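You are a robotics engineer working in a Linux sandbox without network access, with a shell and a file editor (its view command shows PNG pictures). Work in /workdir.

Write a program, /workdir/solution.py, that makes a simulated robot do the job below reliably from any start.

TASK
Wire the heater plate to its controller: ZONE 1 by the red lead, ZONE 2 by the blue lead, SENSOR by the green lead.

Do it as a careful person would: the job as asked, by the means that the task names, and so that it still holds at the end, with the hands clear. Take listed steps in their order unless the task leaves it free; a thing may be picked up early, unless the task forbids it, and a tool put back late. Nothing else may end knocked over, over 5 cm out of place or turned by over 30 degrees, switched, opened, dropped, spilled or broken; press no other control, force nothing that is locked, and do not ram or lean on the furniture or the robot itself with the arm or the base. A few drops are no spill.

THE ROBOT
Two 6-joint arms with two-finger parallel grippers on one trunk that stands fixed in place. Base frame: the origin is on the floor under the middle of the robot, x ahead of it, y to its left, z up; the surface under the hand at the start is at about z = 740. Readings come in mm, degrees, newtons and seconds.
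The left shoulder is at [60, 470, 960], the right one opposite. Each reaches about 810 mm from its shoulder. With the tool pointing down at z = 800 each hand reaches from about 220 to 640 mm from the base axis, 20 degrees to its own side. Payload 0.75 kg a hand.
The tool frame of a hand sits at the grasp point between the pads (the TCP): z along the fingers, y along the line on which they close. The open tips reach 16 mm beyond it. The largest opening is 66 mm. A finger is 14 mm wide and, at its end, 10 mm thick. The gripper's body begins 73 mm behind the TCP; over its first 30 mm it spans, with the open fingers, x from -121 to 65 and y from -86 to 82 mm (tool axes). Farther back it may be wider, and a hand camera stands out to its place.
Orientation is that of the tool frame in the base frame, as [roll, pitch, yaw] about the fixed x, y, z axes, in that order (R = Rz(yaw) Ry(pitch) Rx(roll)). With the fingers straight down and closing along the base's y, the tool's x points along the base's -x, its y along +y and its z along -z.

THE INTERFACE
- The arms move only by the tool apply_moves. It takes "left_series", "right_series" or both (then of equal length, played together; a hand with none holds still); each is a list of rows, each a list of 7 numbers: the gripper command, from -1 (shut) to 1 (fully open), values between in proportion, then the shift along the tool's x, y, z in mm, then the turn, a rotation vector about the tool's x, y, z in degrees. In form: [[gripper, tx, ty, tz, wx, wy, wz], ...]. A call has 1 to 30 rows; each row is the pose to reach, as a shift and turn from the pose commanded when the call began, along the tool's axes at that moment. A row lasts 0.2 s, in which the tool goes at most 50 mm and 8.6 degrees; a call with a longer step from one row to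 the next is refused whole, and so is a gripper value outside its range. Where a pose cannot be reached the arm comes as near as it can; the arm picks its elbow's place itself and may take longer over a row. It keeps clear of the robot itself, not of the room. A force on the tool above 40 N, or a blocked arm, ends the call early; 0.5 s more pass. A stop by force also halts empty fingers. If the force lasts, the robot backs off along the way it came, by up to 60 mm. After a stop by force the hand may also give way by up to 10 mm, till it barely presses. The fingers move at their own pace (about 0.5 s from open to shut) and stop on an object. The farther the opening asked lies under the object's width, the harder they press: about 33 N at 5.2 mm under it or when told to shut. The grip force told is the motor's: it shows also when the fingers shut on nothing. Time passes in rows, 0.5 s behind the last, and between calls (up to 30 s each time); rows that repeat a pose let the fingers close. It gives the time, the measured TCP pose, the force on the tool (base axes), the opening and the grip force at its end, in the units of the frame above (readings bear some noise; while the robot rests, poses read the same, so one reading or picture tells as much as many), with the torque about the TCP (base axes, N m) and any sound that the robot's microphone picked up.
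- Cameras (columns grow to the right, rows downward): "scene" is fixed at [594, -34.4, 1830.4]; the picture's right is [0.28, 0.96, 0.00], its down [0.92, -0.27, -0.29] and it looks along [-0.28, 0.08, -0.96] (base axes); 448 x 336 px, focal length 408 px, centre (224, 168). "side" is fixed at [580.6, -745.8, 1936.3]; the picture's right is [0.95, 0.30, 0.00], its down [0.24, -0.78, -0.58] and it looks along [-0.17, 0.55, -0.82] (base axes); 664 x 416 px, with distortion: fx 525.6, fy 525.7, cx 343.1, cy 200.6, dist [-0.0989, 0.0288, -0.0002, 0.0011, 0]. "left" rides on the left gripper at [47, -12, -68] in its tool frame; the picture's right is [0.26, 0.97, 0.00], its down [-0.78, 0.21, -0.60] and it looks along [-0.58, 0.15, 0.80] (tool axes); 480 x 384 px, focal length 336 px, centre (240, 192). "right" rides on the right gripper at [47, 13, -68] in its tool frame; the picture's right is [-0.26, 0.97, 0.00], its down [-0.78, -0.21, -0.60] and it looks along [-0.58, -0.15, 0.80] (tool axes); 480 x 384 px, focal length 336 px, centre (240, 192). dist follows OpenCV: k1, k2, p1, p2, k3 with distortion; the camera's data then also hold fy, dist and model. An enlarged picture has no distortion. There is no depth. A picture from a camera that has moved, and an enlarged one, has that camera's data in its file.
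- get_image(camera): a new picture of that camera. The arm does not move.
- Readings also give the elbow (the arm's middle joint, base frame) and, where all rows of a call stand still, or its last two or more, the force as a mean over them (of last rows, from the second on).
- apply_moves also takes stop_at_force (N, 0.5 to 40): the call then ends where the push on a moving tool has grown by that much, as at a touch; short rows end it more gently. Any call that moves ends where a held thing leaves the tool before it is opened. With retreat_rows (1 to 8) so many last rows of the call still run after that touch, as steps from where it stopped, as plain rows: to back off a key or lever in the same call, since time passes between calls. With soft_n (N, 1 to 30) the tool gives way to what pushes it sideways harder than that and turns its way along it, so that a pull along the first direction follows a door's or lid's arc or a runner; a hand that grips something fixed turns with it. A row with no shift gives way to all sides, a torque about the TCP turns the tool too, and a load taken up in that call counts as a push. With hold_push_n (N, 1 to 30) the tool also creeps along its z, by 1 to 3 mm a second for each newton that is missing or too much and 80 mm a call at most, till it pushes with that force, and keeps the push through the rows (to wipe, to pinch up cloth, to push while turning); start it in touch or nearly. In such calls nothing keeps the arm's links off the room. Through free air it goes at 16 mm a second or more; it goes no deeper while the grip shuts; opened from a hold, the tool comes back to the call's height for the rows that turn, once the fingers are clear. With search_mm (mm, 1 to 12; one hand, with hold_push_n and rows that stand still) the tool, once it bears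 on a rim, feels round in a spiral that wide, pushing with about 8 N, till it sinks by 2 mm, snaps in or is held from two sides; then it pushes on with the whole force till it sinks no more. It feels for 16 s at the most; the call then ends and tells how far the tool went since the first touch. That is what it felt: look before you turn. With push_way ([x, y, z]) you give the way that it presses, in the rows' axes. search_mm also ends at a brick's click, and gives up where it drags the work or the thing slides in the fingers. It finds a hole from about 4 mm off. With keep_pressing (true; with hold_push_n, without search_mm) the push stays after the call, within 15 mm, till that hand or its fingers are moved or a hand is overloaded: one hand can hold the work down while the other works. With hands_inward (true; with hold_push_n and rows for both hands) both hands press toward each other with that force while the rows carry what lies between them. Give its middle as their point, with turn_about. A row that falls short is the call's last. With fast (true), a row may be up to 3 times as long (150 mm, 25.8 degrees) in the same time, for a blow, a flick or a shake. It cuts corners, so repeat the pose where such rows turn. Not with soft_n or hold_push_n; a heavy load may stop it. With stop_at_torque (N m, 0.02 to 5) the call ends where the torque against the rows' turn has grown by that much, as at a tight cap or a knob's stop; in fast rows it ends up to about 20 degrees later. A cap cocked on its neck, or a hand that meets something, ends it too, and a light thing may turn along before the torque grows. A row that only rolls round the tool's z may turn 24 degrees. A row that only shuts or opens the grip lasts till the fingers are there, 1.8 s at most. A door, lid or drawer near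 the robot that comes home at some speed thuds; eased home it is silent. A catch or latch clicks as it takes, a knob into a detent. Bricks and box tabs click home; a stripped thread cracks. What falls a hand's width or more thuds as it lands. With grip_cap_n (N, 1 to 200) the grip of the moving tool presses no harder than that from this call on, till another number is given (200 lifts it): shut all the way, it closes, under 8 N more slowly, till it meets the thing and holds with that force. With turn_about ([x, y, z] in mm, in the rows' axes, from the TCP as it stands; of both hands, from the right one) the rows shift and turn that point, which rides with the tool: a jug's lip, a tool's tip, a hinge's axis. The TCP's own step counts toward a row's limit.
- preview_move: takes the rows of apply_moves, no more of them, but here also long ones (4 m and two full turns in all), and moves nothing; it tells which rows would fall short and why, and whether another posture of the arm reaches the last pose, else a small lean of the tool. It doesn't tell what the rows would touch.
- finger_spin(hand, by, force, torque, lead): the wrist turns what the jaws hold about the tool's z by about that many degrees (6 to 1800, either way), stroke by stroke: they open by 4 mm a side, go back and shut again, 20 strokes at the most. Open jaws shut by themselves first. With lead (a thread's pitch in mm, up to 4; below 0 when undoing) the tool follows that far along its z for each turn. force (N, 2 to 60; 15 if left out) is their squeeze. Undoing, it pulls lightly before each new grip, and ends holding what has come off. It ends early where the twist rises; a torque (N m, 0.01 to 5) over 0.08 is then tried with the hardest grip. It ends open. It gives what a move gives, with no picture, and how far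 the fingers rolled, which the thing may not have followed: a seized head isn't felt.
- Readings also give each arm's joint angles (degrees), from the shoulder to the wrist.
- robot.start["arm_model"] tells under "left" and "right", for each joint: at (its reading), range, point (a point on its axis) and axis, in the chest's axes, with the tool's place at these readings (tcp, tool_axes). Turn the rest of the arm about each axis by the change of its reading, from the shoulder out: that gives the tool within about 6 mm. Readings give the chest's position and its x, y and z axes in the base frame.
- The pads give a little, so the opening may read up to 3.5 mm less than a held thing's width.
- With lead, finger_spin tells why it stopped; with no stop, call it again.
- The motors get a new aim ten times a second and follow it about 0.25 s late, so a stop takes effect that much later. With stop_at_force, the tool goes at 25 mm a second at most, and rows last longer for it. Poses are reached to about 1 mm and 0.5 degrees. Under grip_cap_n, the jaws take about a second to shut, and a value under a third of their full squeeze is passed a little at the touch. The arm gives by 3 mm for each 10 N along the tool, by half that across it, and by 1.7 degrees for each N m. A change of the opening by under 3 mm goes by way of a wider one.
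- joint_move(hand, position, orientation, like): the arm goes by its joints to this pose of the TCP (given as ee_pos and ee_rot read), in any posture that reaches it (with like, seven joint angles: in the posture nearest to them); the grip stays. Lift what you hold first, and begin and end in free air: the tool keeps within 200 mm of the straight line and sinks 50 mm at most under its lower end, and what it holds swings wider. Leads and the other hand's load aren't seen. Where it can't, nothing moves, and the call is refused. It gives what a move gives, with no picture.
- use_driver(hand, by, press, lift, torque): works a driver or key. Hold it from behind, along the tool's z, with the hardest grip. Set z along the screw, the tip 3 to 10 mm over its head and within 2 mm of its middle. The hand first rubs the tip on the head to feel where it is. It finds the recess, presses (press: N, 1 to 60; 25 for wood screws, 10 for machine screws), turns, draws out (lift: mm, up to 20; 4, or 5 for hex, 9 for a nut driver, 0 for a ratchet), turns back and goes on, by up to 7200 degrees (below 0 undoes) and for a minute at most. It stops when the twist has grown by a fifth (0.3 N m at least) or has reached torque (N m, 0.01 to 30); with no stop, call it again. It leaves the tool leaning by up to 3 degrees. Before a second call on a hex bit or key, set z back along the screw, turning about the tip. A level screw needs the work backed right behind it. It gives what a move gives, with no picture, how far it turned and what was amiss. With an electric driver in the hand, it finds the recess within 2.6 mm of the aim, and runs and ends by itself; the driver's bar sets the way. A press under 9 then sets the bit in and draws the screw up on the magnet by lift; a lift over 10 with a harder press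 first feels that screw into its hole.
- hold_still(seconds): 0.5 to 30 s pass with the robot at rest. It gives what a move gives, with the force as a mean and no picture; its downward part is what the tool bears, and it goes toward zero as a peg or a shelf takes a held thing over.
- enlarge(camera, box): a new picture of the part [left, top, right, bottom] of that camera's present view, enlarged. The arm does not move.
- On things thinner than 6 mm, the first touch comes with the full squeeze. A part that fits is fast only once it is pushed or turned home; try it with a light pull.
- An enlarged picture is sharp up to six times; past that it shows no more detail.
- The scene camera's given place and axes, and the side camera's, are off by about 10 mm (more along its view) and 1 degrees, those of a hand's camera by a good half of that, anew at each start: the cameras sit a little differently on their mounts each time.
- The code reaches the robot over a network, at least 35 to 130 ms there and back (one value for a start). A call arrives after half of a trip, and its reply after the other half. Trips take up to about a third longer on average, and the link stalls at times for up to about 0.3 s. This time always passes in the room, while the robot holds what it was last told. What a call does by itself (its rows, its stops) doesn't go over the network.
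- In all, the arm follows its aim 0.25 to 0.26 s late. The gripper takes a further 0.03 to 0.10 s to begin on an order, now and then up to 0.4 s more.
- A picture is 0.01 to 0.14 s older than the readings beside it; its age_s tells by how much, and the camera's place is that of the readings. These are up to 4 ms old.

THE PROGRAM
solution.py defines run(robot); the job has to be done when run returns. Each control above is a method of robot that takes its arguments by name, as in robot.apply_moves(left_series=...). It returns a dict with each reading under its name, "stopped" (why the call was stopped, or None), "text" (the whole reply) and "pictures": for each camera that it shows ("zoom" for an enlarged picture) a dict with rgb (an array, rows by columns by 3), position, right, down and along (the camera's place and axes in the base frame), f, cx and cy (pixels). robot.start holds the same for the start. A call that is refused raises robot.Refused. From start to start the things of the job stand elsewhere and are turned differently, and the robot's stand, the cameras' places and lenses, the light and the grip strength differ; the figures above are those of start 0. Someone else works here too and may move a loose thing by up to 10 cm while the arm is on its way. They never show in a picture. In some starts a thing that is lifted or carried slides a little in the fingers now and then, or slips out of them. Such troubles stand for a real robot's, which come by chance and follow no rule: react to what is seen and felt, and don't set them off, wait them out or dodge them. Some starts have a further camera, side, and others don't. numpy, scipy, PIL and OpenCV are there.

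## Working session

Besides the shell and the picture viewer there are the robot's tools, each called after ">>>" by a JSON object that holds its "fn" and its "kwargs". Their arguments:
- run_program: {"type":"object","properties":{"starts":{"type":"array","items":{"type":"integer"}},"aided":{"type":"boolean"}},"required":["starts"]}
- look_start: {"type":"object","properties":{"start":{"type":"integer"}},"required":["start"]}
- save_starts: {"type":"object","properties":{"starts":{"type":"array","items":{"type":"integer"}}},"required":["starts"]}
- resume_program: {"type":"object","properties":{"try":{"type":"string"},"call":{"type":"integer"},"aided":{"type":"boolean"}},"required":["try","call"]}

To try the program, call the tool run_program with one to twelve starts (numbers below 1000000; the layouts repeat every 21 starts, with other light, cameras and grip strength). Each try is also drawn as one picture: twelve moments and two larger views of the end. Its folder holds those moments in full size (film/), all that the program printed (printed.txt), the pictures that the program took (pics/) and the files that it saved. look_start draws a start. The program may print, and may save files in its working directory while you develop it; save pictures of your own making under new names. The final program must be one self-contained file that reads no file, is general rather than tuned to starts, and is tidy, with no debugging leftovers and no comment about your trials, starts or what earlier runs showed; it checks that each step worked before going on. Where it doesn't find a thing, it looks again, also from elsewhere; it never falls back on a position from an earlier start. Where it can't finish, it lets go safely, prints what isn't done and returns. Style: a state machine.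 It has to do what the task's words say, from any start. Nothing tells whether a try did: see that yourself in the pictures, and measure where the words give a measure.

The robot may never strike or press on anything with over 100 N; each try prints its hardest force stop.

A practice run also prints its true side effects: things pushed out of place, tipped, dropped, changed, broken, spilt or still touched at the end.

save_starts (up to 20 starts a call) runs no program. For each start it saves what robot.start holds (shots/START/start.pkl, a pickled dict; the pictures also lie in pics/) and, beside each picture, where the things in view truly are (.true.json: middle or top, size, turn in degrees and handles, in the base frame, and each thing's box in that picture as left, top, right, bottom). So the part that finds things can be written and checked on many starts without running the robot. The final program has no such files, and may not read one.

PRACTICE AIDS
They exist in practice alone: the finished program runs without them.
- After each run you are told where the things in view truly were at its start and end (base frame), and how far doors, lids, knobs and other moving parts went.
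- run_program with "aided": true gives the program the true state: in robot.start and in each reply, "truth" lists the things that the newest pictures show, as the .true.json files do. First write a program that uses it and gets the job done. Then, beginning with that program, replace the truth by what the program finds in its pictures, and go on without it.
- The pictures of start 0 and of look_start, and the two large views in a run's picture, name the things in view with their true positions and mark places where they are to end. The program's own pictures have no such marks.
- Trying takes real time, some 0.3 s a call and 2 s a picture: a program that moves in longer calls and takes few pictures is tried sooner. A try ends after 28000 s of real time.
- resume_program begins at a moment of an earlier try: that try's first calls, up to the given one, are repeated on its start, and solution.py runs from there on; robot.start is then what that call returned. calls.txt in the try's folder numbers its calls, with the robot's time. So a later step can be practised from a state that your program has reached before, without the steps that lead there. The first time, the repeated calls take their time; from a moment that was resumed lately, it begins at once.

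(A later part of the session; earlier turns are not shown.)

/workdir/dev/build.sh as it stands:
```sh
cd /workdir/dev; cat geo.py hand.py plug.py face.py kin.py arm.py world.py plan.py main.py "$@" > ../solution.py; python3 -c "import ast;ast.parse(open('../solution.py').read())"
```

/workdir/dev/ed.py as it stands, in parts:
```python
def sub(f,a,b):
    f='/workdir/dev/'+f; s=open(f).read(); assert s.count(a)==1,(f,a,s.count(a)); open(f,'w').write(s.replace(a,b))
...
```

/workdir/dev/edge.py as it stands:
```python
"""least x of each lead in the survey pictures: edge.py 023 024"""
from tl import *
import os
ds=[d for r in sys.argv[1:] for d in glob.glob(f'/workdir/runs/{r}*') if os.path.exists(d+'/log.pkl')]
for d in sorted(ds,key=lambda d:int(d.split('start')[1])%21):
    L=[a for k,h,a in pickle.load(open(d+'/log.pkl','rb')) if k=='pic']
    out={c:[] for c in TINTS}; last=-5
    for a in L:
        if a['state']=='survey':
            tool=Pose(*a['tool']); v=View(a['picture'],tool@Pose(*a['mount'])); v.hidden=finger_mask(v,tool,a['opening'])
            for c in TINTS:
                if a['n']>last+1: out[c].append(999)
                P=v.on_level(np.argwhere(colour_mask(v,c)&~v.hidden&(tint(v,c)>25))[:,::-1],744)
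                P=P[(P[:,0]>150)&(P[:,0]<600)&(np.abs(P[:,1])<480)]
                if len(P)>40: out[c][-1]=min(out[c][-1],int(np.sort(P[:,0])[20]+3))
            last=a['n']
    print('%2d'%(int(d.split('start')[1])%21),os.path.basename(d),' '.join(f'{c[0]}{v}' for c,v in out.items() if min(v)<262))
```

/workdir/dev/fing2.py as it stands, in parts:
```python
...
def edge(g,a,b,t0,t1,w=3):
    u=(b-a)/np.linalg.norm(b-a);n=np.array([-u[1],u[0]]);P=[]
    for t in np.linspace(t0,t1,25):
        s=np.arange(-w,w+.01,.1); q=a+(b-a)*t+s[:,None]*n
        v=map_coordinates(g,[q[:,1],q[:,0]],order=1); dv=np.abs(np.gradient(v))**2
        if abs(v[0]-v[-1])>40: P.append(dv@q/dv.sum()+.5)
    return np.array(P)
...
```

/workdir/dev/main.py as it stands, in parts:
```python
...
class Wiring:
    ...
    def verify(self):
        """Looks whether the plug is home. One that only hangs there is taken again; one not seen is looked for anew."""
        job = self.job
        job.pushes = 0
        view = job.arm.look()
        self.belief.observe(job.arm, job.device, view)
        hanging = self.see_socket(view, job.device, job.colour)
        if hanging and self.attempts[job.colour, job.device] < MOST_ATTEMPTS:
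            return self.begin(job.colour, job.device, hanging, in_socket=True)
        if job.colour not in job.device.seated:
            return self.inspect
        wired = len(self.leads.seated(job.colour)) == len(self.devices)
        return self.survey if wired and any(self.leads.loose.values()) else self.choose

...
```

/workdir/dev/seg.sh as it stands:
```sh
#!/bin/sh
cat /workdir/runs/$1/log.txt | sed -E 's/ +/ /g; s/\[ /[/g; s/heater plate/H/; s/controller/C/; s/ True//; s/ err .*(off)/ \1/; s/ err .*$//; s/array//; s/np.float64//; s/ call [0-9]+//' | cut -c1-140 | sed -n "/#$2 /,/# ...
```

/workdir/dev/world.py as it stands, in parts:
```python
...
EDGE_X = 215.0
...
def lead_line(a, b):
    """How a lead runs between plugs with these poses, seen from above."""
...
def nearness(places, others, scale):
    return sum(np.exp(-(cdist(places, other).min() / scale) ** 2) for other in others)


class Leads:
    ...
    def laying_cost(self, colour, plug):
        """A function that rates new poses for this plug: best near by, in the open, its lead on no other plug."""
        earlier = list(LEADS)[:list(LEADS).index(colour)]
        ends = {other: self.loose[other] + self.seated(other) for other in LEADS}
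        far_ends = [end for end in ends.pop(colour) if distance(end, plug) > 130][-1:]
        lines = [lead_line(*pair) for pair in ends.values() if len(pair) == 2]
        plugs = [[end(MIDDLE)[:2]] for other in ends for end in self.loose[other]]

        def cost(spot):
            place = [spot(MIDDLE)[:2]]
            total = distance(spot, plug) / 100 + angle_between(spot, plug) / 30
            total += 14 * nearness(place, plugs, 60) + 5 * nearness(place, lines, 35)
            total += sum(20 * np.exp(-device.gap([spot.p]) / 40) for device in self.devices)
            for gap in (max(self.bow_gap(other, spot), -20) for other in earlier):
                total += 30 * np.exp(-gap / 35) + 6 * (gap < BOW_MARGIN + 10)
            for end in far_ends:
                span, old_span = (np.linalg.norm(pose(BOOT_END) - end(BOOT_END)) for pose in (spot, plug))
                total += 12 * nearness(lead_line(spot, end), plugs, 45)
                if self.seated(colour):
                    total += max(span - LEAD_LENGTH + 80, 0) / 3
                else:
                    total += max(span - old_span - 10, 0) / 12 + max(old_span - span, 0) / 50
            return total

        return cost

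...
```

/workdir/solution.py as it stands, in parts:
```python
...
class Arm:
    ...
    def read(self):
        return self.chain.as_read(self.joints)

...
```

```bash
cd /workdir/dev; python3 - <<'E'
from ed import *
sub('world.py','''                total += 12 * nearness(lead_line(spot, end), plugs, 45)
''','''                line = lead_line(spot, end)
                total += 12 * nearness(line, plugs, 45) + max(EDGE_X - line[:, 0].min(), 0) / 4
''')
sub('world.py','''        """A function that rates new poses for this plug: best near by, in the open, its lead on no other plug."""''',
'''        """A function that rates new poses for this plug.

        Best is one near by and in the open, with its lead on no other plug and not over the table's edge.
        """''')
sub('main.py','''"""Looks whether the plug is home. One that only hangs there is taken again; one not seen is looked for anew."""''','''"""Looks whether the plug is home. If it only hangs there it is taken again, if unseen looked for anew."""''')
E
awk 'length>120' geo.py hand.py plug.py face.py kin.py arm.py world.py plan.py main.py; sh build.sh dbg.py
```

```text
(no output)
```

>>> {"fn": "run_program", "kwargs": {"starts": [43,45,46,49,55,57,58,61,62,72,80,68], "aided": true}}

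```text
start 43: the program ran to its end; ended at 538 s after 370 calls; force stops 0; side effects: none; picture: runs/036_start43/film.png
truly, at the start (base frame, mm): red lead middle [510.0, 40.0, 744.0]; red plug middle [591.0, 303.0, 749.0], turned -49.0 degrees; red plug middle [506.0, -236.0, 749.0], turned -149.0 degrees; blue lead middle [328.0, 44.0, 744.0]; blue plug middle [399.0, 310.0, 749.0], turned -47.0 degrees; blue plug middle [335.0, -232.0, 749.0], turned -147.0 degrees; green lead middle [237.0, -39.0, 744.0]; green plug middle [270.0, 235.0, 749.0], turned -39.0 degrees; green plug middle [282.0, -311.0, 749.0], turned -139.0 degrees
truly, at the end (base frame, mm): red lead middle [470.0, -24.0, 760.0]; red plug middle [543.0, 192.0, 785.0], turned -93.0 degrees; red plug middle [563.0, -257.0, 785.0], turned -103.0 degrees; blue lead middle [428.0, -2.0, 763.0]; blue plug middle [539.0, 131.0, 785.0], turned -94.0 degrees; blue plug middle [592.0, -136.0, 785.0], turned -103.0 degrees; green lead middle [418.0, -61.0, 765.0]; green plug middle [534.0, 69.0, 785.0], turned -96.0 degrees; green plug middle [578.0, -197.0, 785.0], turned -104.0 degrees
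pics 119 {'hover': 10, 'grip': 10, 'set_down': 1, 'push': 6, 'recover': 5, 'inspect': 1}

start 45: the program ran to its end; ended at 460 s after 315 calls; force stops 0; side effects: none; picture: runs/036_start45/film.png
truly, at the start (base frame, mm): red lead middle [428.0, 109.0, 744.0]; red plug middle [454.0, 383.0, 749.0], turned -37.0 degrees; red plug middle [480.0, -162.0, 749.0], turned -137.0 degrees; blue lead middle [383.0, 18.0, 744.0]; blue plug middle [458.0, 282.0, 750.0], turned -48.0 degrees; blue plug middle [385.0, -258.0, 749.0], turned -148.0 degrees; green lead middle [252.0, 23.0, 744.0]; green plug middle [262.0, 299.0, 749.0], turned -34.0 degrees; green plug middle [319.0, -244.0, 749.0], turned -134.0 degrees; heat controller middle [608.0, 263.0, 805.0], turned -77.0 degrees
truly, at the end (base frame, mm): red lead middle [442.0, 67.0, 763.0]; red plug middle [504.0, 302.0, 785.0], turned -77.0 degrees; red plug middle [552.0, -134.0, 785.0], turned -77.0 degrees; blue lead middle [382.0, 92.0, 763.0]; blue plug middle [519.0, 242.0, 785.0], turned -77.0 degrees; blue plug middle [522.0, -14.0, 785.0], turned -76.0 degrees; green lead middle [397.0, 30.0, 766.0]; green plug middle [534.0, 182.0, 785.0], turned -78.0 degrees; green plug middle [537.0, -74.0, 784.0], turned -76.0 degrees; heat controller middle [608.0, 263.0, 805.0], turned -77.0 degrees
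pics 100 {'hover': 8, 'grip': 8, 'set_down': 2, 'push': 6, 'inspect': 1}

start 46: the program ran to its end; ended at 499 s after 342 calls; force stops 0; side effects: none; picture: runs/036_start46/film.png
truly, at the start (base frame, mm): red lead middle [412.0, 12.0, 744.0]; red plug middle [446.0, 285.0, 750.0], turned -39.0 degrees; red plug middle [458.0, -260.0, 749.0], turned -139.0 degrees; blue lead middle [437.0, 86.0, 744.0]; blue plug middle [439.0, 362.0, 749.0], turned -32.0 degrees; blue plug middle [513.0, -179.0, 749.0], turned -132.0 degrees; green lead middle [260.0, 25.0, 744.0]; green plug middle [299.0, 298.0, 749.0], turned -40.0 degrees; green plug middle [299.0, -248.0, 749.0], turned -140.0 degrees; heat controller middle [580.0, 190.0, 805.0], turned -82.0 degrees; heater plate middle [695.0, -114.0, 781.0], turned -79.0 degrees
truly, at the end (base frame, mm): red lead middle [450.0, 7.0, 770.0]; red plug middle [481.0, 239.0, 784.0], turned -81.0 degrees; red plug middle [582.0, -198.0, 785.0], turned -80.0 degrees; blue lead middle [389.0, 29.0, 764.0]; blue plug middle [489.0, 178.0, 785.0], turned -82.0 degrees; blue plug middle [559.0, -76.0, 785.0], turned -79.0 degrees; green lead middle [399.0, -40.0, 763.0]; green plug middle [498.0, 117.0, 785.0], turned -83.0 degrees; green plug middle [571.0, -137.0, 785.0], turned -79.0 degrees; heat controller middle [580.0, 190.0, 805.0], turned -82.0 degrees
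pics 113 {'hover': 8, 'grip': 8, 'set_down': 2, 'push': 7, 'inspect': 2}

start 49: the program ran to its end; ended at 402 s after 280 calls; force stops 0; side effects: none; picture: runs/036_start49/film.png
truly, at the start (base frame, mm): red lead middle [435.0, 39.0, 744.0]; red plug middle [453.0, 314.0, 749.0], turned -35.0 degrees; red plug middle [496.0, -230.0, 749.0], turned -135.0 degrees; blue lead middle [270.0, 154.0, 744.0]; blue plug middle [313.0, 427.0, 749.0], turned -38.0 degrees; blue plug middle [305.0, -116.0, 749.0], turned -136.0 degrees; green lead middle [292.0, 16.0, 745.0]; green plug middle [293.0, 292.0, 749.0], turned -28.0 degrees; green plug middle [343.0, -249.0, 749.0], turned -132.0 degrees; heater plate middle [589.0, -48.0, 781.0], turned -84.0 degrees; heat controller middle [616.0, 227.0, 805.0], turned -112.0 degrees
truly, at the end (base frame, mm): red lead middle [442.0, 109.0, 771.0]; red plug middle [554.0, 318.0, 785.0], turned -111.0 degrees; red plug middle [470.0, -122.0, 785.0], turned -87.0 degrees; blue lead middle [363.0, 153.0, 761.0]; blue plug middle [531.0, 260.0, 785.0], turned -111.0 degrees; blue plug middle [457.0, 0.0, 784.0], turned -82.0 degrees; green lead middle [352.0, 87.0, 765.0]; green plug middle [508.0, 203.0, 785.0], turned -111.0 degrees; green plug middle [464.0, -61.0, 785.0], turned -84.0 degrees; heat controller middle [616.0, 227.0, 805.0], turned -112.0 degrees
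pics 89 {'hover': 7, 'grip': 7, 'set_down': 1, 'push': 6, 'inspect': 1}

start 55: the program ran to its end; ended at 397 s after 264 calls; force stops 0; side effects: none; picture: runs/036_start55/film.png
truly, at the start (base frame, mm): red lead middle [367.0, 154.0, 744.0]; red plug middle [430.0, 422.0, 749.0], turned -45.0 degrees; red plug middle [382.0, -121.0, 749.0], turned -145.0 degrees; blue lead middle [262.0, 184.0, 744.0]; blue plug middle [287.0, 458.0, 749.0], turned -37.0 degrees; blue plug middle [315.0, -87.0, 749.0], turned -137.0 degrees; green lead middle [248.0, 108.0, 744.0]; green plug middle [294.0, 379.0, 750.0], turned -42.0 degrees; green plug middle [281.0, -166.0, 749.0], turned -141.0 degrees; heat controller middle [615.0, 216.0, 805.0], turned -87.0 degrees
truly, at the end (base frame, mm): red lead middle [476.0, 35.0, 769.0]; red plug middle [520.0, 272.0, 785.0], turned -84.0 degrees; red plug middle [571.0, -173.0, 784.0], turned -65.0 degrees; blue lead middle [395.0, 39.0, 762.0]; blue plug middle [523.0, 212.0, 785.0], turned -87.0 degrees; blue plug middle [516.0, -62.0, 785.0], turned -64.0 degrees; green lead middle [402.0, -2.0, 764.0]; green plug middle [526.0, 150.0, 784.0], turned -88.0 degrees; green plug middle [545.0, -118.0, 785.0], turned -63.0 degrees; heat controller middle [615.0, 216.0, 805.0], turned -87.0 degrees
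pics 87 {'hover': 6, 'grip': 6, 'push': 6, 'inspect': 1}

start 57: the program ran to its end; ended at 574 s after 397 calls; force stops 0; side effects: none; picture: runs/036_start57/film.png
truly, at the start (base frame, mm): red lead middle [502.0, 73.0, 744.0]; red plug middle [542.0, 346.0, 749.0], turned -40.0 degrees; red plug middle [541.0, -200.0, 749.0], turned -140.0 degrees; blue lead middle [387.0, 0.0, 744.0]; blue plug middle [427.0, 273.0, 749.0], turned -40.0 degrees; blue plug middle [427.0, -273.0, 749.0], turned -140.0 degrees; green lead middle [289.0, 26.0, 744.0]; green plug middle [323.0, 300.0, 749.0], turned -39.0 degrees; green plug middle [333.0, -246.0, 749.0], turned -139.0 degrees; heat controller middle [634.0, 177.0, 805.0], turned -107.0 degrees; heater plate middle [707.0, -85.0, 781.0], turned -94.0 degrees
truly, at the end (base frame, mm): red lead middle [470.0, 74.0, 760.0]; red plug middle [564.0, 262.0, 785.0], turned -106.0 degrees; red plug middle [577.0, -138.0, 785.0], turned -94.0 degrees; blue lead middle [425.0, 98.0, 764.0]; blue plug middle [547.0, 203.0, 785.0], turned -107.0 degrees; blue plug middle [586.0, -14.0, 785.0], turned -94.0 degrees; green lead middle [415.0, 39.0, 762.0]; green plug middle [529.0, 144.0, 785.0], turned -107.0 degrees; green plug middle [581.0, -76.0, 784.0], turned -92.0 degrees; heat controller middle [634.0, 177.0, 805.0], turned -107.0 degrees
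pics 126 {'hover': 8, 'grip': 8, 'set_down': 2, 'push': 8, 'find_lead': 1, 'draw': 1, 'inspect': 1}

start 58: the program ran to its end; ended at 500 s after 329 calls; force stops 0; side effects: none; picture: runs/036_start58/film.png
truly, at the start (base frame, mm): red lead middle [388.0, 0.0, 744.0]; red plug middle [412.0, 274.0, 749.0], turned -37.0 degrees; red plug middle [442.0, -271.0, 749.0], turned -137.0 degrees; blue lead middle [456.0, -140.0, 747.0]; blue plug middle [481.0, 135.0, 749.0], turned -37.0 degrees; blue plug middle [507.0, -410.0, 749.0], turned -137.0 degrees; green lead middle [280.0, -46.0, 744.0]; green plug middle [341.0, 223.0, 749.0], turned -45.0 degrees; green plug middle [297.0, -321.0, 749.0], turned -145.0 degrees; heat controller middle [620.0, 78.0, 805.0], turned -90.0 degrees
truly, at the end (base frame, mm): red lead middle [432.0, -74.0, 761.0]; red plug middle [528.0, 140.0, 785.0], turned -90.0 degrees; red plug middle [528.0, -274.0, 785.0], turned -81.0 degrees; blue lead middle [377.0, -48.0, 765.0]; blue plug middle [528.0, 78.0, 785.0], turned -90.0 degrees; blue plug middle [509.0, -152.0, 784.0], turned -80.0 degrees; green lead middle [381.0, -105.0, 766.0]; green plug middle [528.0, 16.0, 785.0], turned -90.0 degrees; green plug middle [519.0, -213.0, 785.0], turned -81.0 degrees; heater plate middle [644.0, -192.0, 781.0], turned -81.0 degrees
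pics 106 {'hover': 9, 'grip': 8, 'set_down': 2, 'push': 6, 'inspect': 1}

start 61: the program ran to its end; ended at 446 s after 325 calls; force stops 0; side effects: none; picture: runs/036_start61/film.png
truly, at the start (base frame, mm): red lead middle [369.0, 151.0, 744.0]; red plug middle [383.0, 426.0, 749.0], turned -35.0 degrees; red plug middle [434.0, -117.0, 749.0], turned -135.0 degrees; blue lead middle [337.0, 50.0, 744.0]; blue plug middle [377.0, 323.0, 749.0], turned -40.0 degrees; blue plug middle [377.0, -223.0, 749.0], turned -140.0 degrees; green lead middle [226.0, 82.0, 744.0]; green plug middle [272.0, 354.0, 749.0], turned -41.0 degrees; green plug middle [259.0, -191.0, 749.0], turned -141.0 degrees; heat controller middle [610.0, 244.0, 805.0], turned -90.0 degrees; heater plate middle [651.0, -97.0, 781.0], turned -107.0 degrees
truly, at the end (base frame, mm): red lead middle [411.0, 103.0, 763.0]; red plug middle [518.0, 305.0, 785.0], turned -88.0 degrees; red plug middle [513.0, -120.0, 785.0], turned -107.0 degrees; blue lead middle [405.0, 117.0, 766.0]; blue plug middle [519.0, 244.0, 785.0], turned -90.0 degrees; blue plug middle [549.0, -2.0, 785.0], turned -106.0 degrees; green lead middle [382.0, 67.0, 765.0]; green plug middle [518.0, 182.0, 785.0], turned -90.0 degrees; green plug middle [531.0, -61.0, 785.0], turned -107.0 degrees; heat controller middle [610.0, 244.0, 805.0], turned -90.0 degrees
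pics 103 {'hover': 7, 'grip': 7, 'set_down': 1, 'push': 8, 'inspect': 1}

start 62: the program ran to its end; ended at 535 s after 347 calls; force stops 0; side effects: none; picture: runs/036_start62/film.png
truly, at the start (base frame, mm): red lead middle [361.0, 79.0, 744.0]; red plug middle [421.0, 348.0, 749.0], turned -44.0 degrees; red plug middle [379.0, -196.0, 749.0], turned -144.0 degrees; blue lead middle [400.0, -24.0, 748.0]; blue plug middle [463.0, 246.0, 749.0], turned -45.0 degrees; blue plug middle [418.0, -298.0, 749.0], turned -145.0 degrees; green lead middle [239.0, 9.0, 744.0]; green plug middle [278.0, 281.0, 749.0], turned -40.0 degrees; green plug middle [278.0, -264.0, 749.0], turned -140.0 degrees; heater plate middle [644.0, -136.0, 781.0], turned -105.0 degrees; heat controller middle [608.0, 128.0, 805.0], turned -92.0 degrees
truly, at the end (base frame, mm): red lead middle [391.0, 29.0, 760.0]; red plug middle [518.0, 194.0, 784.0], turned -93.0 degrees; red plug middle [506.0, -164.0, 785.0], turned -104.0 degrees; blue lead middle [390.0, 33.0, 772.0]; blue plug middle [516.0, 132.0, 785.0], turned -93.0 degrees; blue plug middle [537.0, -44.0, 785.0], turned -104.0 degrees; green lead middle [371.0, -8.0, 765.0]; green plug middle [515.0, 70.0, 785.0], turned -93.0 degrees; green plug middle [521.0, -104.0, 785.0], turned -103.0 degrees; heat controller middle [608.0, 128.0, 805.0], turned -92.0 degrees
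pics 111 {'hover': 9, 'grip': 8, 'set_down': 2, 'push': 7, 'inspect': 1}

start 72: the program ran to its end; ended at 470 s after 312 calls; force stops 0; side effects: none; picture: runs/036_start72/film.png
truly, at the start (base frame, mm): red lead middle [449.0, -63.0, 745.0]; red plug middle [452.0, 217.0, 749.0], turned -31.0 degrees; red plug middle [533.0, -321.0, 749.0], turned -131.0 degrees; blue lead middle [337.0, -50.0, 744.0]; blue plug middle [377.0, 223.0, 749.0], turned -40.0 degrees; blue plug middle [377.0, -323.0, 749.0], turned -140.0 degrees; green lead middle [234.0, -28.0, 744.0]; green plug middle [267.0, 245.0, 749.0], turned -39.0 degrees; green plug middle [279.0, -300.0, 749.0], turned -139.0 degrees; heat controller middle [585.0, 116.0, 805.0], turned -80.0 degrees; heater plate middle [578.0, -148.0, 781.0], turned -92.0 degrees
truly, at the end (base frame, mm): red lead middle [347.0, -33.0, 764.0]; red plug middle [484.0, 161.0, 785.0], turned -80.0 degrees; red plug middle [449.0, -205.0, 785.0], turned -92.0 degrees; blue lead middle [327.0, 8.0, 763.0]; blue plug middle [495.0, 100.0, 785.0], turned -80.0 degrees; blue plug middle [453.0, -82.0, 785.0], turned -92.0 degrees; green lead middle [333.0, -44.0, 768.0]; green plug middle [506.0, 39.0, 785.0], turned -81.0 degrees; green plug middle [452.0, -143.0, 785.0], turned -92.0 degrees; heater plate middle [578.0, -148.0, 781.0], turned -92.0 degrees; heat controller middle [585.0, 116.0, 805.0], turned -80.0 degrees
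pics 99 {'hover': 8, 'grip': 8, 'set_down': 1, 'push': 6, 'recover': 2, 'inspect': 1}

start 80: the program ran to its end; ended at 483 s after 327 calls; force stops 0; side effects: none; picture: runs/036_start80/film.png
truly, at the start (base frame, mm): red lead middle [354.0, 174.0, 744.0]; red plug middle [346.0, 449.0, 749.0], turned -30.0 degrees; red plug middle [439.0, -89.0, 749.0], turned -130.0 degrees; blue lead middle [434.0, -75.0, 747.0]; blue plug middle [434.0, 202.0, 749.0], turned -31.0 degrees; blue plug middle [523.0, -336.0, 749.0], turned -131.0 degrees; green lead middle [292.0, 77.0, 744.0]; green plug middle [364.0, 343.0, 750.0], turned -47.0 degrees; green plug middle [298.0, -198.0, 749.0], turned -147.0 degrees; heat controller middle [616.0, 195.0, 805.0], turned -93.0 degrees; heater plate middle [603.0, -70.0, 781.0], turned -90.0 degrees
truly, at the end (base frame, mm): red lead middle [397.0, 76.0, 758.0]; red plug middle [527.0, 261.0, 785.0], turned -93.0 degrees; red plug middle [477.0, -131.0, 785.0], turned -91.0 degrees; blue lead middle [356.0, 110.0, 763.0]; blue plug middle [525.0, 199.0, 785.0], turned -93.0 degrees; blue plug middle [476.0, -7.0, 784.0], turned -89.0 degrees; green lead middle [355.0, 47.0, 763.0]; green plug middle [522.0, 138.0, 785.0], turned -94.0 degrees; green plug middle [476.0, -69.0, 784.0], turned -89.0 degrees; heat controller middle [616.0, 195.0, 805.0], turned -93.0 degrees
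pics 104 {'hover': 8, 'grip': 8, 'set_down': 2, 'push': 6, 'inspect': 1}

start 68: the program ran to its end; ended at 569 s after 404 calls; force stops 2, the hardest at 40 N; side effects: none; picture: runs/036_start68/film.png
truly, at the start (base frame, mm): red lead middle [307.0, 210.0, 744.0]; red plug middle [287.0, 485.0, 749.0], turned -28.0 degrees; red plug middle [404.0, -48.0, 749.0], turned -128.0 degrees; blue lead middle [393.0, 0.0, 744.0]; blue plug middle [466.0, 266.0, 749.0], turned -47.0 degrees; blue plug middle [398.0, -275.0, 749.0], turned -147.0 degrees; green lead middle [258.0, 117.0, 744.0]; green plug middle [317.0, 386.0, 750.0], turned -44.0 degrees; green plug middle [279.0, -158.0, 749.0], turned -144.0 degrees
truly, at the end (base frame, mm): red lead middle [459.0, 139.0, 777.0]; red plug middle [523.0, 318.0, 785.0], turned -71.0 degrees; red plug middle [545.0, -65.0, 785.0], turned -120.0 degrees; blue lead middle [459.0, 158.0, 788.0]; blue plug middle [543.0, 259.0, 785.0], turned -71.0 degrees; blue plug middle [606.0, 42.0, 785.0], turned -119.0 degrees; green lead middle [475.0, 133.0, 773.0]; green plug middle [563.0, 201.0, 786.0], turned -71.0 degrees; green plug middle [575.0, -11.0, 785.0], turned -119.0 degrees; heat controller middle [629.0, 289.0, 805.0], turned -71.0 degrees
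pics 131 {'hover': 9, 'grip': 9, 'set_down': 3, 'push': 10, 'recover': 1, 'inspect': 2}
```

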